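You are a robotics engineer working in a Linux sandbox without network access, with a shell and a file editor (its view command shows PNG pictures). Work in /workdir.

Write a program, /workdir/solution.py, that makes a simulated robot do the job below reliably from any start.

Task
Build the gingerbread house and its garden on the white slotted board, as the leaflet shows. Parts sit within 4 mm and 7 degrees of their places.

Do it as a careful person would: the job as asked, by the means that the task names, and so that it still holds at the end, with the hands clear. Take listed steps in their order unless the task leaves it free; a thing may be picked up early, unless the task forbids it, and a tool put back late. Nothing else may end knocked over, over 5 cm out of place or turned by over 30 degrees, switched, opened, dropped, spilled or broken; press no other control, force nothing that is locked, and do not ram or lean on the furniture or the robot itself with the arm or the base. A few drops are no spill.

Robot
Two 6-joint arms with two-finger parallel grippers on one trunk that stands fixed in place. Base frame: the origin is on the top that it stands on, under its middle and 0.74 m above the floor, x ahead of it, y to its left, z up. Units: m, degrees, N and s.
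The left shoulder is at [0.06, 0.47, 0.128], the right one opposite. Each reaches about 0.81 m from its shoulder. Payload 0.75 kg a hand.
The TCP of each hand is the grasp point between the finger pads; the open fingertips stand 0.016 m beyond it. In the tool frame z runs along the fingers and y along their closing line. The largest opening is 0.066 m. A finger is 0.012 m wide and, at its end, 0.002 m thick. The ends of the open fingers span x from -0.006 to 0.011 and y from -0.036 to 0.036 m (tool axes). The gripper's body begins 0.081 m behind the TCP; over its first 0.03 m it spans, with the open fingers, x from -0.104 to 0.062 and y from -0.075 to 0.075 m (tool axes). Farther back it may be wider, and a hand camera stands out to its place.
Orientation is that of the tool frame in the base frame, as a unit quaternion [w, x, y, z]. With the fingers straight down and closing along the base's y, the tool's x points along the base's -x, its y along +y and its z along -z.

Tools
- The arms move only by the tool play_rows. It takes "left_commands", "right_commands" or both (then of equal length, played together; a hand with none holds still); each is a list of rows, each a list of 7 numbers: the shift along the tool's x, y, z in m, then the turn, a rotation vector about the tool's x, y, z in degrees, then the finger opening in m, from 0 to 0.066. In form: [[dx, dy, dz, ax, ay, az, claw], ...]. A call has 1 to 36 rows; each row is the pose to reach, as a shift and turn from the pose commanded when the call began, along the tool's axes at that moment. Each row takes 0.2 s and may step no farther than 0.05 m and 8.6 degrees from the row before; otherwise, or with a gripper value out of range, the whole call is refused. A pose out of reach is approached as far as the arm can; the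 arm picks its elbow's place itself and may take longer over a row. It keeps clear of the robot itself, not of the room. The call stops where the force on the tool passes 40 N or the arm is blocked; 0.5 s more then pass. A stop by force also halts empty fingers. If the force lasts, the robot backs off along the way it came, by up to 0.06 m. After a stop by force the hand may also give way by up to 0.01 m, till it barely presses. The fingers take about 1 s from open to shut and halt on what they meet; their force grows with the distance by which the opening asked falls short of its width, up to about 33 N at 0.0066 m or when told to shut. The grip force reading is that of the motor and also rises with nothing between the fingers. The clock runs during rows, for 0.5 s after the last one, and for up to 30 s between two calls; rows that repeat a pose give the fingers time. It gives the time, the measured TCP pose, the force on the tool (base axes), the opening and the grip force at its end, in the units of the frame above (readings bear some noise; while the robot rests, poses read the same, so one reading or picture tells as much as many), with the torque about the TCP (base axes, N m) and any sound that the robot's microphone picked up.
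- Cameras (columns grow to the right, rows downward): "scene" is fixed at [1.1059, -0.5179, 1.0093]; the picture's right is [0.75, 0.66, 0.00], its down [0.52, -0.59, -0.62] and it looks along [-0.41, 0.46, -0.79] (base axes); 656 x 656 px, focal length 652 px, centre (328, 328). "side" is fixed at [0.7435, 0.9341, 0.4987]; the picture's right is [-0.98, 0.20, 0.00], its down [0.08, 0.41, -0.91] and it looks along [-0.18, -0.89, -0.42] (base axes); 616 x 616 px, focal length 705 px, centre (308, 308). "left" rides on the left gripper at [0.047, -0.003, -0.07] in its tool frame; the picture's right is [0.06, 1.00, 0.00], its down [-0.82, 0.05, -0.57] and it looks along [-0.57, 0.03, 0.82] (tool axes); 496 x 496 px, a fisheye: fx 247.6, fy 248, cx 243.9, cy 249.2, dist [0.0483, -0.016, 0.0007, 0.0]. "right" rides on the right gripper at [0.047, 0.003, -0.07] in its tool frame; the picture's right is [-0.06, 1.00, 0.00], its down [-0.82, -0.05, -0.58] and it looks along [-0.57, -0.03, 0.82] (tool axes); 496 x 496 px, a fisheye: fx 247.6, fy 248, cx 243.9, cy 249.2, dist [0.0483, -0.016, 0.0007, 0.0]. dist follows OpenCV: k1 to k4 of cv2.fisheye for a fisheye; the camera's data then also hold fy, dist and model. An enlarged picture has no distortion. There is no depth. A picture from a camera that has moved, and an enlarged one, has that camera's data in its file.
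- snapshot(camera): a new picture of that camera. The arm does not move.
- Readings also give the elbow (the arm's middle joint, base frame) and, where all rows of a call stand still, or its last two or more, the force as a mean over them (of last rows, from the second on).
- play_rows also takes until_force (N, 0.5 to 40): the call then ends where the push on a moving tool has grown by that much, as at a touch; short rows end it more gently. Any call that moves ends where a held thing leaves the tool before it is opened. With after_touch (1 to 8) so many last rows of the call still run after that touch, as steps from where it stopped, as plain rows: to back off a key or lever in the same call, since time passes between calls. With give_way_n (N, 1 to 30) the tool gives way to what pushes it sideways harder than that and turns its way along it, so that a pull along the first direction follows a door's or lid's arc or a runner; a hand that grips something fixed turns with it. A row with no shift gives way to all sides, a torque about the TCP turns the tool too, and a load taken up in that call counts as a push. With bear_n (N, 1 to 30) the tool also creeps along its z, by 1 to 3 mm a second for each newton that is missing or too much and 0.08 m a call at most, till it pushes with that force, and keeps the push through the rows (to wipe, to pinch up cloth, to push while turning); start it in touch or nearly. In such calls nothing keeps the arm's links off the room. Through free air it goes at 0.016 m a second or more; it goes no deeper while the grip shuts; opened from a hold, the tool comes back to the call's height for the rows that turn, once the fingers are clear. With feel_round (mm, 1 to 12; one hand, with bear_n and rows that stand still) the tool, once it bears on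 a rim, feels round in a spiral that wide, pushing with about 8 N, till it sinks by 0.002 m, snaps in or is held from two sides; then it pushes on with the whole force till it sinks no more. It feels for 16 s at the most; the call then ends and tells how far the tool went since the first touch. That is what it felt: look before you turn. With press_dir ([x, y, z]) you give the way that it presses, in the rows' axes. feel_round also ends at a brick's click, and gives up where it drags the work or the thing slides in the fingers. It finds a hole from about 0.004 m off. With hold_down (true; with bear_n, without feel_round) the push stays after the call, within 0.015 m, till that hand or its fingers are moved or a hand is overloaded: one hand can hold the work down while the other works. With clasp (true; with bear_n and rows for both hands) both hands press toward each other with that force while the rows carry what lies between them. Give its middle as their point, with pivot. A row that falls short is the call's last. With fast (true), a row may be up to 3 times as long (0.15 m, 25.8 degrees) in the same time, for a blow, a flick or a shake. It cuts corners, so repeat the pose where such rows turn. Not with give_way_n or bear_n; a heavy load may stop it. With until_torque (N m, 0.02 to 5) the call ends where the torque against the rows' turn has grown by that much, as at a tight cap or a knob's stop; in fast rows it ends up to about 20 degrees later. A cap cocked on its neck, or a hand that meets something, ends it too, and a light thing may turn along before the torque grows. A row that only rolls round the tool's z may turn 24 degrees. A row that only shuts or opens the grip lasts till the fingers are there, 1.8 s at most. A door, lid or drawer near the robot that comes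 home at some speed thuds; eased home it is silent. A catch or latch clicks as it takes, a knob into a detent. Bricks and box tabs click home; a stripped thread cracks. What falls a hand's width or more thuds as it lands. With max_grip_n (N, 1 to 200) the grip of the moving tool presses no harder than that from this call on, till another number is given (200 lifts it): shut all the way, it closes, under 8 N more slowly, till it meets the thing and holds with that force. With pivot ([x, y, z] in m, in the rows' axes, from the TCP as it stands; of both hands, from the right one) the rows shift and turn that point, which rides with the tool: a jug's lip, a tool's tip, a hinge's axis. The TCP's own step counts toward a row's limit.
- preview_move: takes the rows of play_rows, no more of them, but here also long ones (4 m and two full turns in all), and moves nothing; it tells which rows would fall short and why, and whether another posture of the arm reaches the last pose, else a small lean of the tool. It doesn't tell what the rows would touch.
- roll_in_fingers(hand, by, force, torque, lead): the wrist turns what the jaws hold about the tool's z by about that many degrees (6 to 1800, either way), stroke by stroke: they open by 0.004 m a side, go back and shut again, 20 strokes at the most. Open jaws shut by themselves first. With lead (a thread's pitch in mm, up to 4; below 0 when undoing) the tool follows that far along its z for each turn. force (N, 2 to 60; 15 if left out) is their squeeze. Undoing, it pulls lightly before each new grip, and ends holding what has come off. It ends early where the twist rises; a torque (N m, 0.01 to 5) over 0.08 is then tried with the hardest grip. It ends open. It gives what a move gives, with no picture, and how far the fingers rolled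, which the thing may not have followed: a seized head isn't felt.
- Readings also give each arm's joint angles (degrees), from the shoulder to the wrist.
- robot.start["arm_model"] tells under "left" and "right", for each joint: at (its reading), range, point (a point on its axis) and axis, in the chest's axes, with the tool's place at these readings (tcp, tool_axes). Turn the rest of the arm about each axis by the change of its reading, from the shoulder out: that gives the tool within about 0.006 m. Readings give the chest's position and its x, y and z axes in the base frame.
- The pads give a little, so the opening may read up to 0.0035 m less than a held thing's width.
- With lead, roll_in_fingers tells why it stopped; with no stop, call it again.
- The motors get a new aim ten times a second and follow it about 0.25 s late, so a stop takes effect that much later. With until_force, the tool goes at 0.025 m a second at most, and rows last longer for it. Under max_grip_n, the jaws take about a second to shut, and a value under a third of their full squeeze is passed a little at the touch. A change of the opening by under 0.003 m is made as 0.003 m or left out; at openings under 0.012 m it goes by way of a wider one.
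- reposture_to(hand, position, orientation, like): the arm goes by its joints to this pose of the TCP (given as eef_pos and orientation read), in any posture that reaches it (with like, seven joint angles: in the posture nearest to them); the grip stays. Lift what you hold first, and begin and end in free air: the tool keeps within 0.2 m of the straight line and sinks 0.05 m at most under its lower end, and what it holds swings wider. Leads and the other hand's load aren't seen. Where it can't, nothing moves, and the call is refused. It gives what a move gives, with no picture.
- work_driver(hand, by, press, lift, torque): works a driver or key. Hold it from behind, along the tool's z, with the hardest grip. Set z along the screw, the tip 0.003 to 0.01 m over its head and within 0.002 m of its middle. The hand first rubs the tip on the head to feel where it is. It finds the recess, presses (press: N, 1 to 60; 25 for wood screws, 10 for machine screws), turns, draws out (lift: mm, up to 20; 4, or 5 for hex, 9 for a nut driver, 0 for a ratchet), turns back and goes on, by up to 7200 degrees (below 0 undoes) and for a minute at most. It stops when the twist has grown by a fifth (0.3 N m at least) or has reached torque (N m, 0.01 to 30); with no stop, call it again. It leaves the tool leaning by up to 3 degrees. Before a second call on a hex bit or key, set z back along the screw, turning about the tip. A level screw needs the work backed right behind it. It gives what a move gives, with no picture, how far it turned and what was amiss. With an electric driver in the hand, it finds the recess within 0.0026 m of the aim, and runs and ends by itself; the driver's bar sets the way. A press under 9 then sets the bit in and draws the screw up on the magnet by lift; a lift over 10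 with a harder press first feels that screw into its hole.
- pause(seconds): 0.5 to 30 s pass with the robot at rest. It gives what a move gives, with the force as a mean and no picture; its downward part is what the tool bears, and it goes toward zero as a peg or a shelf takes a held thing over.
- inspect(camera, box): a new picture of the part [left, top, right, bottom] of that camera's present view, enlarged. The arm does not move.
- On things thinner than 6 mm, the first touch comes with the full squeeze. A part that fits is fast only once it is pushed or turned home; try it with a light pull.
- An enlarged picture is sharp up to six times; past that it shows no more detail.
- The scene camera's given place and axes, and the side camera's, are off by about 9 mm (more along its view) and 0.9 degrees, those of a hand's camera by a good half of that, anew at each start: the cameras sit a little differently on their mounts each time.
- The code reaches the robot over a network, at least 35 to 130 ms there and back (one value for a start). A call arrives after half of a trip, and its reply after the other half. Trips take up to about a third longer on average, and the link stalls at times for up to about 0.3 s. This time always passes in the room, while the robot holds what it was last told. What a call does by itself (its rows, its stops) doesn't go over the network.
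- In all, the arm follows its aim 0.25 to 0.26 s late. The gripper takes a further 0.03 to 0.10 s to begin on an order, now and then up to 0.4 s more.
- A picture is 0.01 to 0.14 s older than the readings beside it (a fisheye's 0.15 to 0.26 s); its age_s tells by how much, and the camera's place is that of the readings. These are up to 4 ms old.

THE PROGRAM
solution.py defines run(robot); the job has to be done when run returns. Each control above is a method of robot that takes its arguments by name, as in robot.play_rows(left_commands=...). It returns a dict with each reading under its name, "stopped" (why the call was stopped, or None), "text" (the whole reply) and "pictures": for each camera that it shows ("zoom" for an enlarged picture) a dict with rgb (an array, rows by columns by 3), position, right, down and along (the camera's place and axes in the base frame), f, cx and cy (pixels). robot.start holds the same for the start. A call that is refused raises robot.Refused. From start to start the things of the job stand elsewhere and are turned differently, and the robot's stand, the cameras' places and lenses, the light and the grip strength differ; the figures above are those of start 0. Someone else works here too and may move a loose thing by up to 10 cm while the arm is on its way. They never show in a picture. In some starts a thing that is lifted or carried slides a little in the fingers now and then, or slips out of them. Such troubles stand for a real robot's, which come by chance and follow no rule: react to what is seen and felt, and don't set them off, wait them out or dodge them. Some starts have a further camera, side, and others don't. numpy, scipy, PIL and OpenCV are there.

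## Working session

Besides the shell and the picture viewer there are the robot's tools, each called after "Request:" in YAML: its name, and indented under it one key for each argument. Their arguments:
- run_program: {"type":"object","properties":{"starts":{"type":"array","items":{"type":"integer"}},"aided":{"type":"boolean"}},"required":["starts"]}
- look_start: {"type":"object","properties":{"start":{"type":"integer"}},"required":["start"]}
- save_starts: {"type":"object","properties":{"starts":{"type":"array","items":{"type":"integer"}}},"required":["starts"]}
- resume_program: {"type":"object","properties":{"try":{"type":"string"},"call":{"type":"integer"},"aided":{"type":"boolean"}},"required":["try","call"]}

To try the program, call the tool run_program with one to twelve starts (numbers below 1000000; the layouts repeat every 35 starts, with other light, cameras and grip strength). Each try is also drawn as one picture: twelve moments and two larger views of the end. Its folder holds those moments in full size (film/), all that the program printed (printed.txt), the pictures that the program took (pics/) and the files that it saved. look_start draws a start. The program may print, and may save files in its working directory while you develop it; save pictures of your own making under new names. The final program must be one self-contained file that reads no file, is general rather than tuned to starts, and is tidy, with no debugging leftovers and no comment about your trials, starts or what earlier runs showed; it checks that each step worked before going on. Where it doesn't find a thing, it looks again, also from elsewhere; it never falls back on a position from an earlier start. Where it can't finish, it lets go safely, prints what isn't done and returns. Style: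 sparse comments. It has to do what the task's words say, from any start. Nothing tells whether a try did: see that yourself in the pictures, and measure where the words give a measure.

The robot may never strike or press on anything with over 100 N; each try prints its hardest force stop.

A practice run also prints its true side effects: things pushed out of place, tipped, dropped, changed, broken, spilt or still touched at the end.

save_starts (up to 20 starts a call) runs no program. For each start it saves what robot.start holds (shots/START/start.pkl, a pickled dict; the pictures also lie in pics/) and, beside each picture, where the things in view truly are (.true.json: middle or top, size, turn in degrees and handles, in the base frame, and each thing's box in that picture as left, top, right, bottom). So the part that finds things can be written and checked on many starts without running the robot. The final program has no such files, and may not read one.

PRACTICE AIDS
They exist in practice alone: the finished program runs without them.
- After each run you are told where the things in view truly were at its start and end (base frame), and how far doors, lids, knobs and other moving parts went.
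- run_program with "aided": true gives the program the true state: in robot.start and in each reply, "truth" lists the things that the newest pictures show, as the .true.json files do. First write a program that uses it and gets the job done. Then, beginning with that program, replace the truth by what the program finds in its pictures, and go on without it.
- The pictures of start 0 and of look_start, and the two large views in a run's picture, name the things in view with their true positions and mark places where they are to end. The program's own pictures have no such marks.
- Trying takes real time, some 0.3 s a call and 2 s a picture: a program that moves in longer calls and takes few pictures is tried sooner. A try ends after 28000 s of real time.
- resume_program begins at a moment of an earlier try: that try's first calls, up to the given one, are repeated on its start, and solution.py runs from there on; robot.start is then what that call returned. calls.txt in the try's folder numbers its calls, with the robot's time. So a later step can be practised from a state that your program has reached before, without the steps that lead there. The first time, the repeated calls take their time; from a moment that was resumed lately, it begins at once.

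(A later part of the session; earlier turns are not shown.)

```bash
cd /workdir && cat src/d_arm.py src/e_plan.py
```

```text
# ---------------------------------------------------------------- arms

UPPER, FORE, HAND, CRANK = 305.85, 300.06, 199.72, rad(11.22)
LOWEST, HIGHEST = rad([-100, -80, 31, -150, 14, -170]), rad([100, 66, 150, 150, 120, 170])
STIFFNESS = np.array([183, 304, 416, 70, 94, 30])
DOWN = np.diag([-1., 1, -1, 1])


class Interrupted(Exception):
    """Something went otherwise than planned; the step has to be looked at and planned again."""


class Missing(Interrupted):
    """A part is not where it was thought to be."""


class Awkward(Interrupted):
    """A part has to be put down and taken anew."""


class Failed(Exception):
    """The job cannot be finished."""


def chain(q, upper=UPPER, fore=FORE):
    """The upper arm, forearm, wrist and tool as seen from the shoulder."""
    q = np.moveaxis(q, -1, 0)
    shoulder = turn(2, q[0]) @ turn(1, q[1] + CRANK)
    elbow = shoulder @ shift(z=upper) @ turn(1, q[2] - CRANK)
    wrist = elbow @ shift(z=fore) @ turn(2, q[3]) @ turn(1, q[4])
    return shoulder, elbow, wrist, wrist @ turn(2, q[5]) @ shift(z=HAND)


def solve(T, upper=UPPER, fore=FORE):
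    x, y, z = np.moveaxis(T[..., :3, 3] - HAND * T[..., :3, 2], -1, 0)
    waist = np.arctan2(y, x)
    bend = np.arccos(np.clip((x * x + y * y + z * z - upper ** 2 - fore ** 2) / (2 * upper * fore), -1, 1))
    pitch = np.arctan2(np.hypot(x, y), z) - np.arctan2(fore * np.sin(bend), upper + fore * np.cos(bend))
    M = inv(turn(2, waist) @ turn(1, pitch + bend)) @ T
    return np.stack([waist, pitch - CRANK, bend + CRANK, np.arctan2(M[..., 1, 2], M[..., 0, 2]),
                     np.arccos(np.clip(M[..., 2, 2], -1, 1)), np.arctan2(M[..., 2, 1], -M[..., 2, 0])], -1)


def strain(q, slack=0.):
    """The cost of a posture: it grows near the joints' limits and is infinite beyond them."""
    room = np.minimum(q - LOWEST, HIGHEST - q)
    cost = np.sum(np.clip(1 - room / rad([20, 20, 30, 70, 25, 15]), 0, 1) ** 2, -1) * 3
    return np.where(room.min(-1) < -slack, np.inf, cost)


def torques(q, force=np.zeros(3)):
    """What the arm's weight asks of each joint (kg m), and what a force at the pads does (N m)."""
    shoulder, elbow, wrist, tool = chain(q)
    axes = np.array([UP, shoulder[:3, 1], elbow[:3, 1], elbow[:3, 2], wrist[:3, 1], wrist[:3, 2]])
    points = np.array([T[:3, 3] for T in (shoulder, shoulder, elbow, wrist, wrist, wrist)])
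    levers = [np.cross(axes, p - points) / 1000 for p in (elbow[:3, 3], wrist[:3, 3], *apply(tool, [(-10, 0, -110), PAD]))]
    weight = sum(-m * lever[:, 2] * (np.arange(6) < n) for m, lever, n in zip((.6, .4, .7), levers, (2, 3, 6)))
    return weight, levers[3] @ force


class Arm:
    """One arm. It learns where its tool truly is, and how far its soft joints trail their commands."""

    def __init__(self, robot, name):
        self.robot, self.name, self.side = robot, name, 1 if name == 'left' else -1
        self.base = shift(60, 470 * self.side, 128)
        # Errors of the joints' zeros, the base's place and tilt, the two long links and the tool's pose.
        self.error = np.zeros(19)
        self.error_cov = np.diag(np.r_[rad([1.5, 1.2, 1.2, 3, 3, 3]), 16, 16, 5, rad([.2, .2]), 2.5, 2.5,
                                       5, 5, 5, rad([.3, .3, .3])] ** 2)
        # For each joint: sag per torque, friction, friction per torque, and what these leave unexplained here.
        self.lag = rad([[0, 1.85, 1.6, 8, 6, 0], [.3, .22, .33, .13, .08, .3], [0, .8, .6, 0, 0, 0], [0] * 6]).T
        self.lag_cov = np.array([np.diag(s ** 2) for s in rad(
            [[0, .2, .3, 2, 2, 0], [.06, .12, .1, .04, .04, .06], [0, .25, .2, 0, 0, 0], [.05] * 6]).T])
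        self.way, self.held, self.q = np.zeros(6), None, None
        self.tool = Body('tool', np.eye(4))
        self.fingers = [Body('finger', np.eye(4), self.tool, shape) for shape in FINGERS]
        self.palm = [Body('palm', np.eye(4), self.tool, shape) for shape in PALM]
        self.links = [Body('link', np.eye(4), None, shape) for shape in LINKS]
        for body in self.palm + self.links + self.fingers:
            body.margin = 1.5 if body in self.fingers else 6.
        self.read(robot.start)
        self.opening = min(self.width, 66.)
        self.camera = Body('camera', camera_pose(robot.start['pictures'][name]), self.tool)
        self.resume(sagging=True)

    def poses(self, q, e=None):
        e = self.error if e is None else e
        base = self.base @ from_twist(np.r_[e[6:11], 0])
        upper, fore, _, tool = chain(q + e[:6], UPPER + e[11], FORE + e[12])
        return base @ upper, base @ fore, base @ tool @ from_twist(e[13:])

    def joints(self, T):
        """The joint readings at which the tool truly is at T."""
        e = self.error
        base = self.base @ from_twist(np.r_[e[6:11], 0])
        return solve(inv(base) @ T @ inv(from_twist(e[13:])), UPPER + e[11], FORE + e[12]) - e[:6]

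    def locate(self, q):
        if self.q is not None:
            moved = min(norm((q - self.q) * [500, 500, 400, 200, 200, 100]) / 200, 1)
            self.error_cov[13:, 13:] += moved * spread(.4, .4, .4, .1, .1, .1)
        self.q = q
        self.links[0].T, self.links[1].T, self.tool.T = self.poses(q)

    def read(self, reply):
        self.reply = reply
        w, *xyz = reply[self.name + '_orientation']
        T = shift(*np.array(reply[self.name + '_eef_pos']) * 1000)
        T[:3, :3] = Rotation.from_quat([*xyz, w]).as_matrix()
        self.locate(solve(inv(self.base) @ T))
        self.width = reply[self.name + '_grip_width'] * 1000
        for finger, side in zip(self.fingers, (1, -1)):
            finger.rel = shift(y=side * self.width / 2)

    def jacobian(self):
        steps = np.sqrt(np.diag(self.error_cov)) * .1
        I = inv(self.poses(self.q)[2])
        return np.array([to_twist(I @ self.poses(self.q, self.error + d)[2]) for d in np.diag(steps)]).T / steps

    def uncertainty(self):
        J = self.jacobian()
        return J @ self.error_cov @ J.T + spread(.2, .2, .2, .06, .06, .06)

    def learn(self, cov):
        """Takes in the tool's pose as a fit has left it."""
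        prior = self.uncertainty()
        gain = self.error_cov @ self.jacobian().T @ np.linalg.inv(prior)
        seen = self.tool.T
        for _ in range(2):
            self.error += gain @ to_twist(inv(self.poses(self.q)[2]) @ seen)
        self.error_cov -= gain @ (prior - cov) @ gain.T
        self.locate(self.q)

    @staticmethod
    def terms(q, way):
        weight = torques(q)[0]
        return np.c_[weight, -way, -way * np.abs(weight), np.ones(6)]

    def resume(self, sagging=False):
        """Guesses the commanded pose from the readings."""
        self.command = self.base @ chain(self.q - sagging * np.sum(self.lag * self.terms(self.q, 0 * self.way), 1))[3]
        self.aim, self.in_step = self.q, False

    def resync(self):
        x, y, z, w = Rotation.from_matrix(self.command[:3, :3]).as_quat()
        try:
            self.read(self.robot.reposture_to(hand=self.name, position=(self.command[:3, 3] / 1000).tolist(),
                                              orientation=[float(v) for v in (w, x, y, z)],
                                              like=list(self.reply[self.name + '_joint angles'])))
            self.in_step = True
        except self.robot.Refused as refusal:
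            log('resync refused', refusal)  #D
            pass

    def send(self, commands, openings, **options):
        rows, last = [], self.command
        for T, opening in zip(commands, openings):
            far, turned = apart(last, T)
            n = int(max(far / 48, turned / rad(8.4))) + 1
            rows += [(blend(last, T, (i + 1) / n), opening) for i in range(n)]
            last = T
        for first in range(0, len(rows), 36):
            part, I = rows[first:first + 36], inv(self.command)
            numbers = [np.r_[to_twist(I @ T) / [1000, 1000, 1000, DEG, DEG, DEG], np.clip(opening / 1000, 0, .066)].tolist()
                       for T, opening in part]
            self.read(self.robot.play_rows(**{self.name + '_commands': numbers}, **options))
            self.command, self.opening = part[-1]
            if self.reply['stopped']:
                log('STOPPED', self.reply['text'])  #D
                self.resume()
                raise Interrupted(self.reply['stopped'])

    def follow(self, path, opening=None, touching=False, force=np.zeros(3)):
        """Plays postures, one a row, leading each joint by its sag, its friction and the force it is to exert."""
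        last, slid, commands = self.aim if touching else self.q, np.zeros(6), []
        for q in path:
            moving = np.abs(q - last) > rad(.04)
            way = np.where(moving, np.sign(q - last), self.way)
            slid = slid * (way == self.way) + moving * np.abs(q - last)
            last, self.way = np.where(moving, q, last), way
            terms = self.terms(q, way)
            commands.append(q - np.sum(self.lag * terms, 1) + torques(q, force)[1] / STIFFNESS)
        self.aim, start = path[-1], self.q
        openings = np.broadcast_to(self.opening if opening is None else opening, len(path))
        self.send(self.base @ chain(np.array(commands))[3], openings)
        if not touching and self.in_step:
            log('LAG', self.name, *np.degrees(np.r_[start, path[-1], commands[-1], self.q, slid]).round(3).astype(str), *self.way, self.held is not None, level=3)  #D
            self.lag_cov[:, 3, 3] += rad(.015) ** 2 + rad(.05) ** 2 * np.minimum(np.abs(self.q - start) / rad(10), 1)
            lever = np.einsum('jab,jb->ja', self.lag_cov, terms)
            noise = rad([.1, .15, .3, .15, .25, .2]) * np.where(slid > rad(.4), 1, 4)
            gain = lever / (np.sum(lever * terms, 1) + noise ** 2)[:, None]
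            self.lag += gain * np.clip(self.q - path[-1], -rad(.8), rad(.8))[:, None]
            self.lag_cov -= gain[:, :, None] * lever[:, None]
        log('  follow', len(path), 'dq', np.degrees(self.q - path[-1]), 'way', self.way.astype(int), 'dp', self.tool.T[:3, 3] - self.poses(path[-1])[2][:3, 3], 'F', self.reply[self.name + '_wrist_force'], level=2)  #D

    def timed(self, postures, pace):
        """Rows along these postures, easing in and out; pace is the longest step in mm."""
        postures = np.array(postures)
        fine = np.vstack([np.linspace(a, b, 12, endpoint=False) for a, b in zip(postures, postures[1:])] + [postures[-1:]])
        T = self.poses(fine)[2]
        steps = inv(T[:-1]) @ T[1:]
        turned = np.arccos(np.clip((np.trace(steps, axis1=1, axis2=2) - 2) / 2, -1, 1))
        along = np.r_[0, np.cumsum(np.maximum(norm(steps[:, :3, 3], axis=1), turned * 270))] / pace
        n = int(along[-1] + 2)
        speed = np.minimum(np.minimum(np.arange(1, n + 1), np.arange(n, 0, -1) - .4) / 2, 1)
        marks = np.r_[np.cumsum(speed) / speed.sum(), 1] * along[-1]
        return np.array([np.interp(marks, along, joint) for joint in fine.T]).T

    def straight(self, start, poses):
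        """Postures along straight lines from a posture through these poses."""
        path = [self.poses(start)[2]]
        for T in poses:
            last, n = path[-1], int(apart(path[-1], T)[0] / 12) + 1
            path += [blend(last, T, (i + 1) / n) for i in range(n)]
        q = self.joints(np.array(path))
        q[:, 5] = np.unwrap(np.r_[self.q[5], q[:, 5]])[1:]
        if np.any((q < LOWEST - rad(5)) | (q > HIGHEST + rad(4.5))):
            raise Interrupted('out of reach')
        return q

    def move(self, *poses, pace=10., touching=False, **options):
        self.follow(self.timed(self.straight(self.aim if touching else self.q, poses), pace), touching=touching, **options)

    def carry(self, *poses, **options):
        """Moves the held thing through these poses."""
        self.move(*[T @ inv(self.held.rel) for T in poses], **options)

    def relax(self):
        """Takes the strain out of the joints where they stand."""
        self.way = np.zeros(6)
        self.aim = self.q
        self.follow([self.q], touching=True)

    def grip(self, opening, **options):
        self.send([self.command], [opening], **options)

    def view(self, shade=()):
        return View(self.robot.snapshot(camera=self.name)['pictures'][self.name], self.camera, shade)

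    def calibrate(self):
        """Finds the camera's true place on the hand from the fingertips, which stand out by moving between two pictures."""
        shots = []
        for opening in (14, 66):
            self.grip(opening)
            shots.append((self.view(), [Body('finger', f.T, self.tool, shape) for f, shape in zip(self.fingers, TIPS)]))
        for (view, _), (other, _) in (shots, shots[::-1]):
            view.maps = {(DARK, 0): np.clip((other.tone - view.tone).mean(2) / 8 - .5, 0, 1)}
        given = self.camera.rel
        for offset in sorted(itertools.product((0, -8, 8), repeat=3), key=norm):
            self.camera.rel, cov, shares = shift(*offset) @ given, spread(4, 4, 4, .4, .4, .4), []
            for view, tips in (shots[1], *shots):
                free = {self.camera: cov, **{tip: spread(0, .4, 0, 0, 0, 0) for tip in tips}}
                fit = Fit([view], tips, free, tips).search().refine()
                cov, found = fit.covariance(self.camera) + spread(1.5, 1.5, 1.5, .1, .1, .1), self.camera.rel
                shares.append(fit.share(*tips))
                fit.undo()
                self.camera.rel = found
            log('calibrate', self.name, np.array(shares), self.camera.rel[:3, 3])  #D
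            if min(shares[1:]) > .85:
                return True
        self.camera.rel = given
        return False


# ---------------------------------------------------------------- keeping clear

def clearance(shape, poses, others, cap, table=True):
    """The least distance, up to cap, between a shape at each of these poses and the others or the table."""
    least = np.minimum(apply(poses, shape.corners)[..., 2].min(1), cap) if table else np.full(len(poses), float(cap))
    for other in others:
        rel = inv(other.T) @ poses
        near = np.flatnonzero(other.shape.distance(apply(rel, shape.centre[None])[:, 0]) < shape.radius + cap)
        if len(near):
            reach = shape.distance(apply(inv(rel[near]), other.shape.centre[None])[:, 0])
            near = near[reach < other.shape.radius + cap]
        if len(near):
            least[near] = np.min([least[near], other.shape.distance(apply(rel[near], shape.cloud)).min(1),
                                  shape.distance(apply(inv(rel[near]), other.shape.cloud)).min(1)], 0)
    return least


def room(arm, q, others, opening, cap, load=None, table=True):
    """The clearance of the arm and its load at each posture, beyond what its coarser parts need anyway."""
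    upper, fore, tool = arm.poses(q)
    items = [(f, tool @ shift(y=s * opening / 2), 0) for f, s in zip(FINGERS, (1, -1))]
    items += [(shape, tool, 3) for shape in PALM] + [(LINKS[0], upper, 10), (LINKS[1], fore, 10)]
    items += [(load.shape, tool @ load.rel, 0)] if load else []
    return np.min([clearance(shape, poses, others, cap + need, table) - need for shape, poses, need in items], 0)


def raised(arm, q, height):
    """The posture with the tool that much higher, drawn towards the shoulder as far as need be."""
    T = arm.poses(q)[2]
    inward = unit((arm.base[:3, 3] - T[:3, 3]) * [1, 1, 0])
    options = arm.joints(np.array([shift(*(inward * d + UP * height)) @ T for d in (0, 25, 50, 80, 120)]))
    options[:, 5] = np.clip(q[5] + wrap(options[:, 5] - q[5]), LOWEST[5] + .01, HIGHEST[5] - .01)
    cost = np.minimum(strain(options), 99) + np.arange(5) * .7
    return options[cost.argmin()] if cost.min() < 99 else q - [0, height / 500, 0, 0, 0, 0]


def route(arm, goal, others, opening):
    """Postures that lead to the goal well clear of everything."""
    def backed(q):
        p = arm.joints(arm.poses(q)[2] @ shift(z=-35))
        return p if np.isfinite(strain(p)) and abs(p[5] - q[5]) < 1 else q

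    def ways():
        for first, last in (([arm.q], [goal]), ([arm.q, backed(arm.q)], [backed(goal), goal])):
            yield first + last
            ends = first[-1], last[0]
            heights = [arm.poses(q)[2][2, 3] for q in ends]
            for top in (0, 35, 70, 110, 160, 220):
                a, b = (raised(arm, q, max(heights) + top - z) for q, z in zip(ends, heights))
                yield first + [a, b] + last
            yield first + [a, np.r_[a[0], b[1:]], b] + last
            yield first + [a, np.r_[b[0], a[1:]], b] + last

    best = (-np.inf, None)
    for way in ways():
        q = np.vstack([arm.q, arm.timed(way, 14.)])
        free = room(arm, q, others, opening, 22, arm.held)
        gone = np.r_[0, np.cumsum(norm(np.diff(arm.poses(q)[2][:, :3, 3], axis=0), axis=1))]
        need = np.minimum(20, np.minimum(free[0] - 2 + .2 * gone, free[-1] - 2 + .2 * (gone[-1] - gone)))
        if np.all(free > np.minimum(need - 1, 1)):
            best = max(best, ((free - need).min(), way), key=lambda b: b[0])
        if best[0] >= 0:
            break
    log('  route', len(best[1] or ()), best[0], level=2)  #D
    if best[1] is None:
        raise Interrupted('no free way')
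    return best[1]


# ---------------------------------------------------------------- grasps

def pinch(point, frame, tilt):
    """The tool with its pads at a point: it closes along the frame's y and leans about that axis."""
    return shift(*point) @ frame @ turn(1, rad(tilt)) @ DOWN @ shift(*-PAD)


def symmetries(kind):
    return turn(2, rad(np.arange(0, 360, 15 if kind in LOLLIPOPS else 180)))


@functools.lru_cache(None)
def grasps(kind):
    """The ways to hold a thing: the tool's poses in its frame, the widths gripped and the costs."""
    shape, rows, one, across = SHAPES[kind], [], np.eye(4), turn(2, rad(90))
    if kind in LOLLIPOPS:
        for t, a, b in itertools.product(range(10, 111, 10), (0, -22, 22, -42, 42), (0, 180)):
            tool = pinch((0, 0, STICK), one, t) @ about(PAD, turn(2, rad(a + b))) @ shift(z=2)
            # The stick must not hide behind the ball from the hand's camera.
            shown = np.degrees(np.arccos(-tool[2, :3] @ SIGHT))
            if shown > 28:
                rows.append((tool, 2 * BALL, (t / 60) ** 2 + (a / 30) ** 2 + (max(42 - shown, 0) / 10) ** 2 + (max(shown - 75, 0) / 40) ** 2))
    elif kind == 'roof':
        rows = [(pinch((0, 0, 15), turn(2, rad(a)), t), 22, (t / 35) ** 2)
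                for a in range(0, 180, 15) for t in range(-50, 51, 10)]
    elif kind == 'chimney':
        rows = [(pinch((0, 0, z), F, t), 23, (t / 60) ** 2 + abs(z - 21) / 6)
                for F in (one, across) for z in (18, 21, 24) for t in range(-100, 101, 10)]
    elif kind == 'door':
        rows = [(pinch((0, y, z), across, t), 28, (t / 45) ** 2 + abs(y) / 3 + abs(z - 38) / 12)
                for y in (-1.5, 0, 1.5) for z in (32, 38, 42) for t in range(-60, 61, 6)]
    else:
        ring = np.array([(x, 0, z) for x, z in arc(1, 0, 0, 345)])
        liked = min(shape.high[2] - 14, 50)
        for x, z in itertools.product(range(-42, 43, 6), np.arange(shape.high[2] - 6, 22, -5)):
            cover = np.mean(shape.distance(np.vstack([ring * r + (x, 0, z) for r in (2, 4, 6)])) < 0)
            rows += [(pinch((x, 0, z), one, t), 8, (t / 35) ** 2 + (x / 16) ** 2 + ((z - liked) / 20) ** 2 + 8 * (1 - cover))
                     for t in range(-50, 51, 10) if cover > .7]
    return [np.array(column) for column in zip(*rows)]


def astray(part, T):
    """How far a part's middle is from where it would be at this pose, and by what angle it is turned from it."""
    if part.shape.ball:
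        return norm(apply(part.T, part.shape.ball[0]) - apply(T, part.shape.ball[0])), np.arccos(part.T[:3, 2] @ T[:3, 2] * .9999) / 2
    trace = np.trace(inv(T) @ part.T @ symmetries(part.kind), axis1=1, axis2=2).max()
    return norm(part.centre - apply(T, part.shape.centre)), np.arccos(min(trace / 2 - 1, 1))


def gape(width):
    return np.minimum(np.maximum(width + 15, 26), 66)


EXTREMES = np.array(box(5, 14, (15,)) + box((-14, 26), 75, (-73,)) + box((-104, 66), 10, (-90,)) + box(30, 30, (-215,)))


class Stance:
    """The cost of having the hand on a thing at each of some poses with each grasp; clearance is checked on demand."""

    def __init__(self, arm, poses, tools, widths, others, lift):
        self.arm, self.widths, self.others = arm, widths, others
        T = poses[None] @ tools[:, None]
        self.q = arm.joints(np.stack([T, T @ shift(z=-18), T @ shift(z=-45), shift(z=lift) @ T], 2))
        self.cost = strain(self.q).max(2) + 20 * (np.ptp(self.q[..., 5], axis=2) > 3)
        self.cost[apply(T, EXTREMES)[..., 2].min(-1) < 2] = np.inf
        self.checked = ~np.isfinite(self.cost)

    def check(self, rows):
        columns = self.cost[rows].argmin(1)
        fresh = ~self.checked[rows, columns]
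        for width in np.unique(self.widths[rows[fresh]]):
            i = fresh & (self.widths[rows] == width)
            q = self.q[rows[i], columns[i], :3]
            free = room(self.arm, q.reshape(-1, 6), self.others, gape(width), 9).reshape(-1, 3).min(1)
            self.cost[rows[i], columns[i]] += np.where(free < 1, np.inf, ((9 - free) / 3.5) ** 2)
        self.checked[rows, columns] = True
        return not fresh[0]


def choose(costs, *stances):
    """The grasp that suits all these stances best: its cost, its index, and the pose chosen in each."""
    for _ in range(60):
        total = costs + sum(s.cost.min(1) for s in stances)
        rows = np.argsort(total)[:min(16, np.isfinite(total).sum())]
        if not len(rows):
            break
        if all([s.check(rows) for s in stances]):
            return (total[rows[0]], rows[0], *[s.cost[rows[0]].argmin() for s in stances])
    return (np.inf,) + (0,) * (1 + len(stances))
```

```bash
cd /workdir && cat src/f_world.py
```

```text
# ---------------------------------------------------------------- the table and what is on it

class World:
    """Keeps track of all things, and moves the arms among them."""

    def __init__(self, robot):
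        self.robot, self.things, self.lost, self.table = robot, [], [], Body('table', np.eye(4))
        self.rng, self.setbacks, self.lanes = np.random.default_rng(0), 0, []
        self.arms = {name: Arm(robot, name) for name in ('right', 'left')}
        self.scene = Body('camera', camera_pose(robot.start['pictures']['scene']))
        self.scene.doubt(6, 6, 9, .7, .7, .7)
        self.whole = View(robot.start['pictures']['scene'], self.scene)

    def named(self, *kinds):
        return [b for b in self.things if b.kind in kinds]

    def others(self, *bodies):
        return [b for b in self.things if b not in bodies]

    def whim(self, count):
        """Random costs that lead to other plans after a setback."""
        return self.rng.random(count) * min(self.setbacks, 3)

    def shade(self):
        return [b for arm in self.arms.values() for b in arm.fingers + arm.palm[1:] + arm.links]

    def overview(self):
        picture = self.robot.snapshot(camera='scene')['pictures']['scene']
        return View(picture, self.scene, [body.frozen() for body in self.shade()])

    def glance(self, arm):
        return arm.view(self.shade())

    def zoom(self, point, size):
        side = self.whole.size.min()
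        half = np.clip(size * self.whole.f[0] / norm(point - self.scene.T[:3, 3]), side / 6, side - 2) / 2
        u = np.clip(self.whole.project(point), half + 1, self.whole.size - half - 1)
        corners = [int(v) for v in (*(u - int(half)), *(u + int(half)))]
        picture = self.robot.inspect(camera='scene', box=corners)['pictures']['zoom']
        return View(picture, self.scene, [body.frozen() for body in self.shade()])

    def riders(self, body):
        return [b for b in self.things if body in b.line()]

    def observe(self, views, *subjects):
        """Fits the arms, the bases and the subjects to these pictures, searching more widely if they fit badly."""
        arms = [a for a in self.arms.values() if any(v.camera is a.camera for v in views) or a.held in subjects]
        wide = {a.tool: a.uncertainty() for a in arms}
        wide.update({body: body.cov + spread(.2, .2, .2, .2, .2, .2) for body in subjects if body.kind not in BASES})
        narrow = {body: body.cov + spread(.3, .3, 0, 0, 0, .06) for body in self.named(*BASES)}
        wide.update({body: narrow[body] for body in subjects if body in narrow})
        if any(v.camera is self.scene for v in views):
            narrow[self.scene] = self.scene.cov + spread(.2, .2, .2, .005, .005, .005)
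        shown = [b for b in self.things if b.kind in SHAPES and b.kind != 'leaflet' and (b in subjects or b.parent not in wide or b.parent in self.things)]
        fixed = [b for b in shown if not set(b.line()) & set(subjects)]
        tried = []
        for wider in (1, 5, 20):
            fit = Fit(views, shown, {**narrow, **{b: cov * wider for b, cov in wide.items()}}, self.things)
            fit.search([b for b in fit.free if b not in subjects], fixed)
            for body in subjects:
                fit.search([body], self.riders(body))
                if body.shape.ball:
                    fit.aim(body, .25 * wider ** .3)
            fit.refine()
            shares = [fit.share(*shown)] + [fit.agreement(*self.riders(b)) for b in subjects]
            tried.append((np.mean(shares) - .06 * len(tried), wider, fit))
            fit.undo()
            if min(shares) > .52:
                break
        _, wider, fit = max(tried, key=lambda t: t[0])
        fit.set(fit.x)
        fit.sound = fit.share(*shown) > .42
        log('  observe', ''.join('h' if v.camera is not self.scene else 's' for v in views), 'share %.2f' % fit.share(*fit.shown), int(fit.seen(*shown)), *['wider', wider, len(tried)] * (len(tried) > 1),  #D
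            *['| %s %.2f/%d %s' % (b.kind, fit.agreement(b), fit.seen(b), tw(inv(r) @ b.rel)) for b, r in zip(fit.free, fit.start) if b in subjects or apart(r, b.rel)[0] > 2],  #D
            'rec', record(self, views, fit))  #D
        if not fit.sound:
            fit.undo()
            return fit
        for body, rel in zip(fit.free, fit.start):
            if body in subjects and fit.share(*self.riders(body)) < .3:
                body.rel = rel
            else:
                body.cov = fit.covariance(body)
        for arm in arms:
            arm.error_cov *= wider
            arm.learn(arm.tool.cov)
        return fit

    def tell_sides(self, chimney, views):
        """Turns the chimney's model by a quarter if its notch shows on the other sides."""
        support = []
        for _ in range(2):
            fit = Fit(views, [chimney], {chimney: spread(1, 1, 1, 2, 2, 2)}, self.things, spacing=1.5).refine()
            fit.undo()
            support.append(fit.count([chimney])[2])
            chimney.rel = chimney.rel @ turn(2, np.pi / 2)
        chimney.rel = chimney.rel @ turn(2, np.pi / 2 if support[1] > support[0] else np.pi)
        log('  sides', support)  #D

    def travel(self, arm, goal, opening=None):
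        """Brings the arm to a posture by a free way."""
        opening = arm.opening if opening is None else opening
        way = route(arm, goal, self.others(arm.held), arm.width if arm.held else max(opening, arm.width))
        arm.follow(arm.timed(way, 26. if arm.held else 34.), opening)
        if not arm.in_step and room(arm, arm.q[None], self.others(arm.held), arm.width, 20, arm.held)[0] > 12:
            arm.resync()

    def withdraw(self, arm):
        rest = rad([35 * arm.side, -12, 100, 0, 85, 0])
        if np.abs(arm.q - rest).max() > rad(5):
            self.travel(arm, rest)

    def peer(self, arm, point, earlier=(), distance=300):
        """A picture of this point from the hand, from another side than the earlier pictures."""
        tool = np.array([turn(2, a) @ turn(1, t) @ DOWN for a in rad(np.arange(0, 360, 20)) for t in rad([-35, -20, -5, 10, 25])] * 2)
        camera = tool @ arm.camera.rel
        sight = camera[:, :3, :3] @ [0, -.4, .917]
        eye = point - sight * np.repeat([distance, 1.25 * distance], len(tool) // 2)[:, None]
        tool[:, :3, 3] = eye - camera[:, :3, 3]
        q = arm.joints(tool)
        cost = strain(q) + .3 * norm(q - arm.q, axis=1) + 3 * (1 + sight[:, 2])
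        for view in earlier:
            cost += 8 * np.maximum(unit(eye - point) @ unit(view.camera.T[:3, 3] - point) - .7, 0)
        for i in np.argsort(cost)[:np.isfinite(cost).sum()]:
            if room(arm, q[i:i + 1], self.others(arm.held), 66, 40, arm.held)[0] > 35:
                self.travel(arm, q[i], None if arm.held else 66)
                view = self.glance(arm)
                return [view.freeze()] if self.observe([view]).sound else []
        return []

    def nearest(self, point):
        return min(self.arms.values(), key=lambda arm: norm(arm.base[:2, 3] - point[:2]))

    def locate(self, base, group, views):
        """Looks all over the table for a base and what stands on it, and tells whether it was found."""
        known, best = self.others(*group), (.45, base.T)
        for T, _ in propose(base.kind, views, known, 3):
            for a in (0, np.pi)[:1 + (base.kind == 'board')]:
                base.T = T @ turn(2, a)
                fit = Fit(views, group, {base: spread(6, 6, 8, 1, 1, 2)}, known + group).search().refine()
                best = max(best, (fit.share(*group), shift(*base.T[:2, 3]) @ turn(2, yaw_of(base.T))), key=lambda b: b[0])
        base.T = best[1]
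        base.doubt(8, 8, 0, 0, 0, 2)
        log('base', base.kind, best[0], tw(base.T))  #D
        return best[0] > .45

    def find_base(self, kind, views):
        base = Body(kind, np.eye(4))
        group = [base] + [Body(k, S, base) for k, S in RACK_SEATS.get(kind, ()) if k in TAB]
        if not self.named(kind) and self.locate(base, group, views):
            self.things += group

    def seats(self, base, kind):
        """The free slots or sockets of a rack that take this kind."""
        return [S for k, S in RACK_SEATS[base.kind] if (k == kind or k in LOLLIPOPS and kind in LOLLIPOPS)
                and all(apart(base.T @ S, b.T)[0] > 9 for b in self.things if b.parent is base)]

    def lodge(self, part):
        """Rests the part on the table if it lies about that low, or lets it ride on a base if that alone bears it."""
        part.attach(None)
        lowest = apply(part.T, part.shape.corners)[:, 2].min()
        for base in self.named(*BASES):
            if np.all(np.abs(apply(inv(base.T), part.centre)[:2]) < base.shape.high[:2] - 5) and lowest > 2.8:
                part.attach(base)
        if part.shape.ball:
            lowest = apply(part.T, part.shape.ball[0])[2] - BALL
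        if part.parent is None and lowest < 4:
            part.T = shift(z=-lowest) @ part.T

    def loosen(self, part):
        """Allows for how a part at rest may lean in its slot or have stirred."""
        if part.kind in TAB and part.T[2, 2] > .9:
            part.doubt(.7, .6, .4, 4, .7, .7, frame=part.T @ shift(z=5))
        else:
            middle = part.shape.ball[0] if part.shape.ball else part.shape.centre
            part.doubt(2, 2, .7, 3, 3, 4, frame=shift(*apply(part.T, middle)))

    def find(self, kind, views):
        def judged(T, known):
            part = Body(kind, T)
            self.loosen(part)
            if known:
                Fit(views, [part], {part: part.cov}, self.things + [part]).search().refine()
            for _ in range(2 - known):
                fit = Fit(views, [part], {part: spread(2, 2, 2, 4, 4, 4)}, self.things + [part]).refine()
            part.cov = fit.covariance(part)
            quality, aloft = colour_match(part, views, self.things), gaps(part.shape, part.T[None], self.things)[0]
            log('   ', kind, fit.share(part), quality, fit.seen(part), part.centre, np.degrees(np.arccos(part.T[2, 2])), aloft, level=2)  #D
            return fit.share(part) + min(quality, .5) - .1 * max(aloft - 4, 0), part

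        homes = [base.T @ S for base in self.named(*RACK_SEATS) for S in self.seats(base, kind)]
        merit, part = max([judged(T, True) for T in homes + [b.T for b in self.lost if b.kind == kind]], key=lambda m: m[0])
        if merit < 1.15:
            merit, part = max([(merit, part)] + [judged(T, False) for T, _ in propose(kind, views, self.things)], key=lambda m: m[0])
        log('find', kind, merit, tw(part.T), np.degrees(np.arccos(part.T[2, 2])))  #D
        if merit > .75:
            found = min([b for b in self.lost if b.kind == kind], key=lambda b: norm(b.centre - part.centre))
            found.T, found.cov = part.T, part.cov
            self.regain(found)

    def seek(self, point, tries=4):
        """Looks for the lost parts that were last near a point, from more and more sides."""
        arm, views = self.nearest(point), []
        for k in range(tries):
            kinds = [b.kind for b in self.lost if norm(b.centre - point) < 250 or tries == 2]
            if not kinds:
                break
            aside = 110 * (k > 1) * np.array([np.cos(2.4 * k), np.sin(2.4 * k), 0])
            views += self.peer(arm, point * [1, 1, 0] + aside, views)
            if k:
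                near = views + [self.zoom(point, 430)]
                for kind in kinds:
                    self.find(kind, near)
                log('  seek', [b.kind for b in self.lost], 'rec', record(self, near))  #D
        if views:
            self.withdraw(arm)

    def hunt(self, parts):
        """Seeks these lost parts where they were last, then round each base."""
        for part in list(parts):
            if part in self.lost:
                self.seek(part.centre)
        for base in self.named(*BASES):
            if set(parts) & set(self.lost):
                self.seek(base.centre, 2)

    def lose(self, part):
        if part in self.things:
            part.attach(None)
            self.things.remove(part)
            self.lost.append(part)

    def regain(self, part):
        self.lost.remove(part)
        self.things.append(part)
        self.lodge(part)

    def audit(self, closer=()):
        """Looks the table over, and takes what is not in its place as lost."""
        views = [self.overview()]
        fit = self.observe(views)
        for base in self.named(*BASES):
            if fit.share(*self.riders(base)) < .55:
                base.doubt(20, 20, 0, 0, 0, 4)
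                if self.observe(views, base).share(*self.riders(base)) < .5:
                    self.locate(base, self.riders(base), views)
        views += [*closer] + [self.zoom(b.centre + 15 * UP, 2.7 * b.shape.radius) for b in self.named(*BASES)]
        fit = self.observe(views)
        for part in fit.shown:
            held = any(arm.held is part for arm in self.arms.values())
            if part.kind not in BASES and not held and fit.seen(part) > 15 and fit.agreement(part) < .35:
                rel = part.rel
                self.loosen(part)
                share = self.observe(views, part).share(part)
                log('  audit', part.kind, fit.agreement(part), fit.seen(part), share, colour_match(part, views, self.others(part)))  #D
                if share < .5 or apart(rel, part.rel)[0] > 6:
                    part.rel = rel
                    if fit.share(part) < .35 and colour_match(part, views, self.others(part)) < .15:
                        self.lose(part)

    def survey(self):
        """Clears the view, and finds the board, the racks, the leaflet and the loose parts."""
        for arm in self.arms.values():
            arm.resync()
            arm.follow(arm.timed([arm.q, np.r_[rad(35 * arm.side), arm.q[1:]]], 34.))
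            self.withdraw(arm)
            for waist in (0, 20, 50, None):
                if arm.calibrate():
                    break
                if waist is None:
                    raise Failed('the fingertips are not to be seen')
                self.travel(arm, np.r_[rad(waist * arm.side), arm.q[1:]])
        views, given = [self.overview()], self.scene.T
        for kind in BASES[::-1]:
            self.find_base(kind, views)
        self.observe(views)
        self.find_base('leaflet', views)
        for kind, arm in itertools.product(BASES, self.arms.values()):
            if not self.named(kind):
                self.find_base(kind, [self.overview()] + self.peer(arm, np.array([500, 200 * arm.side, 0]), distance=400))
                self.withdraw(arm)
        if len(self.named(*BASES)) < 3:
            raise Failed('the board or a rack is not to be found')
        views += [self.zoom(b.centre + 15 * UP, 2.5 * b.shape.radius) for b in self.named(*BASES)]
        self.scene.doubt(2, 2, 2, .1, .1, .1)
        for body in self.named(*BASES):
            body.doubt(2, 2, 0, 0, 0, .5)
        self.observe(views)
        # The pictures leave a shift and turn of everything over the table open; the camera's given pose settles it.
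        weights = 1 / np.r_[5, 5, 8, rad([.5, .5, .5])]
        x, y, yaw = -np.linalg.lstsq(adjoint(inv(given))[:, [0, 1, 5]] * weights[:, None], to_twist(inv(given) @ self.scene.T) * weights, rcond=None)[0]
        for body in self.named(*BASES, 'leaflet') + [self.scene]:
            body.T = shift(x, y) @ turn(2, yaw) @ body.T
        self.lost = [Body(kind, self.named('garden rack')[0].T) for kind in LOLLIPOPS]
        self.lost += [Body(kind, self.named('house rack')[0].T @ shift(30)) for kind in ('roof', 'roof', 'chimney')]
        self.hunt(self.lost)
```

```bash
cd /workdir && cat src/g_hands.py
```

```text
# ---------------------------------------------------------------- picking and placing

# How far a part sinks into its place from the first touch.
SUNK = {'roof': 6, 'ridge': 26, 'chimney': 13, 'pointed tree': 70}


class Hands(World):
    """Picks things up and fits them."""

    def plan(self, arm, part, goals, extra=0.):
        """The best way to one of these goals: its cost, the tool's pose on the part, the width gripped, and the goal."""
        tools, widths, costs = grasps(part.kind)
        turns = symmetries(part.kind)
        there = Stance(arm, (goals[:, None] @ turns).reshape(-1, 4, 4), tools, widths, self.others(part), SUNK.get(part.kind, 14) + 25)
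        there.cost += np.repeat(np.broadcast_to(extra, len(goals)), len(turns))
        cost, g, i, j = choose(costs + self.whim(len(costs)), Stance(arm, part.T @ turns, tools, widths, self.things, 40), there)
        return cost, turns[i] @ tools[g], widths[g], goals[j // len(turns)] @ turns[j % len(turns)] @ inv(turns[i])

    def resting_places(self, arm, part):
        """Poses in which the part would lie still on the table, clear of everything and of the ways of the bases."""
        others = self.others(part) + self.lanes
        grid = np.array([(x, y * arm.side, 10) for x in range(230, 601, 10) for y in range(0, 521, 10)], float)
        free = np.min([b.distance(grid) for b in others], 0)
        merit = np.minimum(free, 65) - .4 * np.maximum(np.abs(norm((grid - arm.base[:3, 3])[:, :2], axis=1) - 390) - 120, 0)
        merit -= .02 * norm(grid - part.centre, axis=1)
        if part.kind in LOLLIPOPS:
            attitudes = [turn(1, rad(80.3))]
        else:
            attitudes = rests(part.kind)[:3 if part.kind == 'chimney' else 1]
        poses = []
        for _ in range(4):
            spot = grid[merit.argmax()]
            merit[norm(grid - spot, axis=1) < 60] = -np.inf
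            for R, yaw in itertools.product(attitudes, range(0, 360, 30)):
                T = at(*spot[:2], 0, yaw) @ R @ shift(*-part.shape.centre)
                poses.append(shift(z=-apply(T, part.shape.corners)[:, 2].min()) @ T)
        poses = np.array(poses)
        return poses[clearance(part.shape, poses, others, 20, table=False) > 16]

    def detour(self, arm, part, goals=None):
        """Plans to set the part down where it can be taken well, and adds the cost of going on to the goals from there."""
        tools, widths, costs = grasps(part.kind)
        turns, places = symmetries(part.kind), self.resting_places(arm, part)
        if not len(places) or part.kind in TAB:
            return np.inf,
        if goals is not None:
            there = Stance(arm, (goals[:, None] @ turns).reshape(-1, 4, 4), tools, widths, self.others(part), 40)
            for _ in range(12):
                there.check(np.flatnonzero(np.isfinite(there.cost.min(1))))
            costs = costs + there.cost.min(1)
        again = Stance(arm, (places[:, None] @ turns).reshape(-1, 4, 4), tools, widths, [], 40)
        again.cost[(places[:, None] @ turns @ tools[:, None, None]).reshape(len(tools), -1, 4, 4)[..., 2, 2] > -.62] = np.inf
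        onward = (again.cost + costs[:, None]).min(0).reshape(len(places), -1).min(1)
        return self.plan(arm, part, places, onward)

    def set_aside(self, arm, part, plan):
        log('ASIDE', part.kind, plan[0], *plan[1:] and (apply(plan[3], part.shape.centre), 'tilt', np.degrees(np.arccos(-plan[1][2, 2]))))  #D
        if plan[0] == np.inf:
            raise Interrupted('the %s cannot be set aside' % part.kind)
        self.pick(arm, part, *plan[1:3])
        self.lay(arm, self.table, plan[3][None])

    def fetch(self, arm, part, base, seats):
        """Takes the part so that it can go to one of these seats on the base."""
        if arm.held is not part:
            cost, tool, width, _ = self.plan(arm, part, base.T @ seats)
            if cost > 6:
                detour = self.detour(arm, part, base.T @ seats)
                log('  detour', cost, detour[0])  #D
                if detour[0] + 2 < cost:
                    self.set_aside(arm, part, detour)
                    cost, tool, width, _ = self.plan(arm, part, base.T @ seats)
            log('FETCH', part.kind, cost, apply(tool, PAD), 'tilt', np.degrees(np.arccos(-tool[2, 2])))  #D
            if cost == np.inf:
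                raise Interrupted('the %s cannot be brought to its place' % part.kind)
            self.pick(arm, part, tool, width)

    def destination(self, arm, base, seats):
        """The seat, with the part turned one way or another, that suits best as the part sits in the hand."""
        part = arm.held
        seats = (seats[:, None] @ symmetries(part.kind)).reshape(-1, 4, 4)
        T = base.T @ seats @ inv(part.rel)
        q = arm.joints(np.stack([T, T @ shift(z=-18), T @ shift(z=-45), shift(z=SUNK.get(part.kind, 14) + 25) @ T], 1))
        cost = strain(q, rad(3)).max(1) + 20 * (np.ptp(q[..., 5], axis=1) > 3) + .4 * norm(q[:, 0] - arm.q, axis=1)
        best = np.argsort(cost)[:min(30, np.isfinite(cost).sum())]
        if len(best):
            free = room(arm, q[best, :3].reshape(-1, 6), self.others(part), gape(arm.width), 9).reshape(-1, 3).min(1)
            cost = cost[best] + np.where(free < -2.5, np.inf, ((9 - free) / 3.5) ** 2)
            if cost.min() < np.inf:
                return seats[best[cost.argmin()]]
        raise Awkward('the %s sits badly in the hand' % part.kind)

    def pick(self, arm, part, tool, width):
        back = max(0, tool[:3, 2] @ tool[:3, 3] - (part.shape.corners @ tool[:3, 2]).min()) + 30
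        back = next(b for b in (back, .7 * back, 25) if b == 25 or np.isfinite(strain(arm.joints(part.T @ tool @ shift(z=-b - 20)))))
        self.travel(arm, arm.joints(part.T @ tool @ shift(z=-back - 20)), gape(width))
        arm.move(part.T @ tool @ shift(z=-back))
        self.loosen(part)
        expected, fit = part.T, self.observe([self.glance(arm)], part)
        if not fit.sound or fit.share(part) < max(.55 * bool(part.shape.ball) - .08 * self.setbacks, .3):
            raise Missing(part)
        far, turned = apart(expected @ tool, part.T @ tool)
        if (far > 12 or turned > rad(12)) and room(arm, arm.joints(part.T @ tool)[None], self.things, gape(width), 3)[0] < 0:
            raise Interrupted('the %s has moved' % part.kind)
        arm.move(part.T @ tool @ shift(z=-14), part.T @ tool)
        arm.grip(0)
        log('  gripped', arm.width, arm.reply[arm.name + '_grasp_force'], tw(inv(part.T @ tool) @ arm.tool.T))  #D
        if not .8 * width - 2.5 < arm.width < width + 4:
            arm.grip(gape(width))
            arm.move(arm.tool.T @ shift(z=-back))
            raise Missing(part)
        error = to_twist(shift(*-PAD) @ inv(arm.tool.T) @ part.T @ tool @ shift(*PAD))
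        part.parent, part.rel = arm.tool, about(PAD, from_twist(error * [1, 0, 1, 0, 1, 0])) @ inv(tool)
        arm.held, part.cov = part, np.zeros((6, 6))
        arm.carry(shift(z=36) @ part.T)

    def measure(self, arm):
        """Finds how the held part sits in the hand."""
        part = arm.held
        part.doubt(*(1.5, .2, 1.5, 3, 5, 3) if part.shape.ball else (2, .2, 2.5, .7, 3, .7), frame=arm.tool.T @ shift(*PAD))
        fit = self.observe([self.glance(arm), self.zoom(part.centre, 170)], part)
        if part.kind == 'chimney' and fit.sound:
            self.tell_sides(part, fit.views)
        return fit

    def display(self, arm):
        """Lifts and turns the held part so that the fixed camera sees it well."""
        part, choices = arm.held, [(0, raised(arm, arm.q, 70))]
        poses = [shift(z=z) @ about(part.centre, turn(2, rad(a))) @ arm.tool.T for z in (70, 110) for a in range(-90, 91, 30)]
        for q in arm.joints(np.array(poses)):
            if np.isfinite(strain(q)) and room(arm, q[None], self.others(part), arm.width, 12, part)[0] > 10:
                arm.tool.T = arm.poses(q)[2]
                facing = abs(part.T[:3, 1] @ unit(self.scene.T[:3, 3] - part.centre)) if part.kind in TAB else 1
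                shown = len(self.whole.edges(part, self.things + arm.fingers + arm.palm, .5))
                choices.append((shown * (min(facing, .4) + .2) / (4 + strain(q) + norm(q - arm.q)), q))
        arm.locate(arm.q)
        self.travel(arm, max(choices, key=lambda c: c[0])[1])

    def hover(self, arm, pose):
        """Brings the held part to a pose and measures there how it sits in the hand; tells if that is as expected."""
        part = arm.held
        above = arm.joints(shift(z=22) @ pose() @ inv(part.rel))
        if apart(part.T, pose())[0] > 45 or apart(part.T, pose())[1] > rad(25):
            self.travel(arm, above if np.isfinite(strain(above)) else raised(arm, arm.joints(pose() @ inv(part.rel)), 22))
        arm.carry(pose())
        expected, fit = part.rel, self.measure(arm)
        far, turned = apart(expected, part.rel)
        confirmed = fit.seen(part, views=fit.views[1:]) > 40 and fit.share(part, views=fit.views[1:]) > .4
        if fit.sound and fit.share(part) > .3 and (confirmed or far < 3.5):
            return far < 7 and turned < rad(9)
        log('  display', far, fit.seen(part, views=fit.views[1:]), fit.share(part, views=fit.views[1:]))  #D
        part.rel = expected
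        self.display(arm)
        fit = self.measure(arm)
        if not fit.sound or fit.share(part) < .3:
            raise Awkward('the %s is not to be made out in the hand' % part.kind)
        return False

    def release(self, arm, parent):
        part = arm.held
        arm.relax()
        part.attach(parent)
        arm.held = None
        arm.grip(gape(arm.width))
        arm.move(arm.tool.T @ shift(z=-18), arm.tool.T @ shift(z=-45))
        part.doubt(2, 2, 2, 2, 2, 2)
        fit = self.observe([self.glance(arm), self.zoom(part.centre, 200)], part)
        if fit.sound and fit.seen(part) > 20 and fit.share(part) < .25:
            raise Missing(part)

    def lay(self, arm, base, seats):
        """Sets the held part down on the table or on top of a base."""
        def pose(height):
            return shift(z=height) @ base.T @ seat

        part = arm.held
        for _ in range(3):
            seat = self.destination(arm, base, seats)
            if self.hover(arm, lambda: pose(14)):
                break
        else:
            raise Awkward('the %s does not stay still in the hand' % part.kind)
        arm.carry(pose(3), pace=5)
        arm.carry(pose(-2), pace=3, touching=True)
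        self.release(arm, None)
        self.lodge(part)

    def slot_in(self, arm, base, seat, attempt):
        """Lowers one corner of the tab, slides it across until it drops into the slot, then brings the rest in."""
        part, half, depth = arm.held, TAB[arm.held.kind], base.shape.high[2] - seat[2, 3]
        lean, wide = min(rad(9), 3.5 / half), min(attempt, 2)

        def pose(inset, aside, height, k=1.):
            corner = shift(end * (half - inset), side * aside, depth + height)
            return base.T @ seat @ corner @ turn(1, end * lean * k) @ shift(-end * half)

        def corner():
            return apply(inv(base.T @ seat) @ part.T, (end * half, 0, 0)) - (end * half, 0, depth)

        ways, outward = [], np.sign(((base.T @ seat)[:3, 3] - arm.base[:3, 3]) @ (base.T @ seat)[:3, :3])
        for end, side in itertools.product((1, -1), repeat=2):
            q = arm.joints(np.array([pose(3, 10, 14), pose(3, 5, -5), pose(3, -5, -5)]) @ inv(part.rel))
            free = room(arm, q[:1], self.others(part), arm.width, 8, part)[0]
            cost = strain(q).max() + ((8 - free) / 3) ** 2 - .2 * end * outward[0] + .1 * side * outward[1]
            ways.append((cost, end, side))
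        ways = [way for way in sorted(ways) if way[0] <= min(ways)[0] + 4]
        _, end, side = ways[attempt % len(ways)]
        if not self.hover(arm, lambda: pose(3, 10, 14)):
            return False
        arm.carry(pose(3 + wide, 2.5 + wide, 7), pose(3 + wide, 2.5 + wide, 2.5), pace=5)
        log('  above', corner(), end, side)  #D
        sweep = [pose(3 + wide, 2.5 + wide, -4), pose(3 + wide, -4 - wide, -5)] + [pose(3, 5 + wide, -7)] * (attempt > 0)
        arm.carry(*sweep, pose(3, 0, -7.5), pose(-3, 0, -10), pace=1.6, touching=True)
        log('  swept', corner(), arm.reply[arm.name + '_wrist_force'])  #D
        if corner()[2] < -4.5:
            aside = corner()[1] * side
            arm.carry(pose(-2, aside, -depth, 0), pose(0, aside, -depth - 7, 0), pace=4, touching=True)
            log('  pressed', corner(), arm.reply[arm.name + '_wrist_force'])  #D
            if corner()[2] < 3.5 - depth:
                return True
        arm.relax()
        arm.carry(shift(z=12 - corner()[2]) @ part.T)
        return False

    def sink_in(self, arm, base, seat, attempt):
        """Lowers the part straight into a place whose chamfers guide it, trying a little aside if it catches."""
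        part = arm.held
        sunk = SUNK.get(part.kind, BOARD_TOP - FLOOR) if base.kind == 'board' else 17

        def pose(height, x=0., y=0.):
            return base.T @ seat @ shift(x, y, height)

        def place():
            return (inv(base.T @ seat) @ part.T)[:3, 3]

        if not self.hover(arm, lambda: pose(sunk + (20 if part.shape.ball else 12))):
            return False
        for tap, aside in enumerate((0, .9, 1.3), 3 * attempt):
            aim = aside * np.array([np.cos(2.4 * tap), np.sin(2.4 * tap)])
            for _ in range(3):
                arm.carry(pose(sunk + 8, *aim), pose(sunk + 3, *aim), pace=4)
                log('  above', aim, place(), tw(inv(base.T @ seat) @ part.T)[3:])  #D
                if norm(place()[:2] - aim) < 1.2:
                    break
            arm.carry(pose(sunk - 6, *aim), pace=2.5, touching=True)
            log('  touched', place(), arm.reply[arm.name + '_wrist_force'])  #D
            if place()[2] < sunk - 3.5:
                x, y, _ = place()
                arm.carry(pose(-4, x / 2, y / 2), pace=5, touching=True)
                log('  pressed', place(), arm.reply[arm.name + '_wrist_force'])  #D
                if 2 < place()[2] < sunk - 6:
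                    arm.carry(*[pose(-7, 3 * np.cos(a), 3 * np.sin(a)) for a in np.arange(0, 9, .9)], pose(-7), pace=3, touching=True)
                    log('  wiggled', place(), arm.reply[arm.name + '_wrist_force'])  #D
                if place()[2] < 3:
                    return True
                break
        arm.relax()
        arm.carry(shift(z=sunk + 10 - place()[2]) @ part.T)
        return False

    def roof_on(self, arm, base, seat, attempt):
        """Lays the roof on the gables a little too high, and slides it down to their lugs."""
        part, uphill, along = arm.held, np.sign(seat[2, 1]), 0.

        def pose(up, height):
            return base.T @ seat @ shift(along, uphill * up, height)

        if not self.hover(arm, lambda: pose(5, 20)):
            return False
        for _ in range(3):
            arm.carry(pose(3.5, 9), pose(3.5, 4), pace=5)
            log('  above', tw(inv(base.T @ seat) @ part.T), uphill)  #D
            arm.carry(pose(3.5, -1.5), pose(-1.5, -2), pace=2, touching=True)
            log('  laid', tw(inv(base.T @ seat) @ part.T), arm.reply[arm.name + '_wrist_force'])  #D
            off = (inv(base.T @ seat) @ part.T)[:3, 3]
            if abs(off[0]) < 1.3 + .2 * attempt and norm(off) < 4.5:
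                return True
            along -= .6 * off[0]
            arm.carry(part.T @ shift(0, uphill * 3, 6), pace=5)
        return False

    def fit_in(self, arm, base, seats):
        """Puts the held part into one of these seats, lets go, and returns that seat."""
        part = arm.held
        slotted = part.kind in TAB and (part.kind not in SUNK or base.kind != 'board')
        way = self.slot_in if slotted else self.roof_on if part.kind == 'roof' else self.sink_in
        for attempt in range(6):
            seat = self.destination(arm, base, seats)
            if way(arm, base, seat, attempt):
                self.release(arm, base)
                log('RESULT', part.kind, tw(inv(seat) @ part.rel), attempt)  #D
                return seat
        raise Awkward('the %s does not go in' % part.kind)
```

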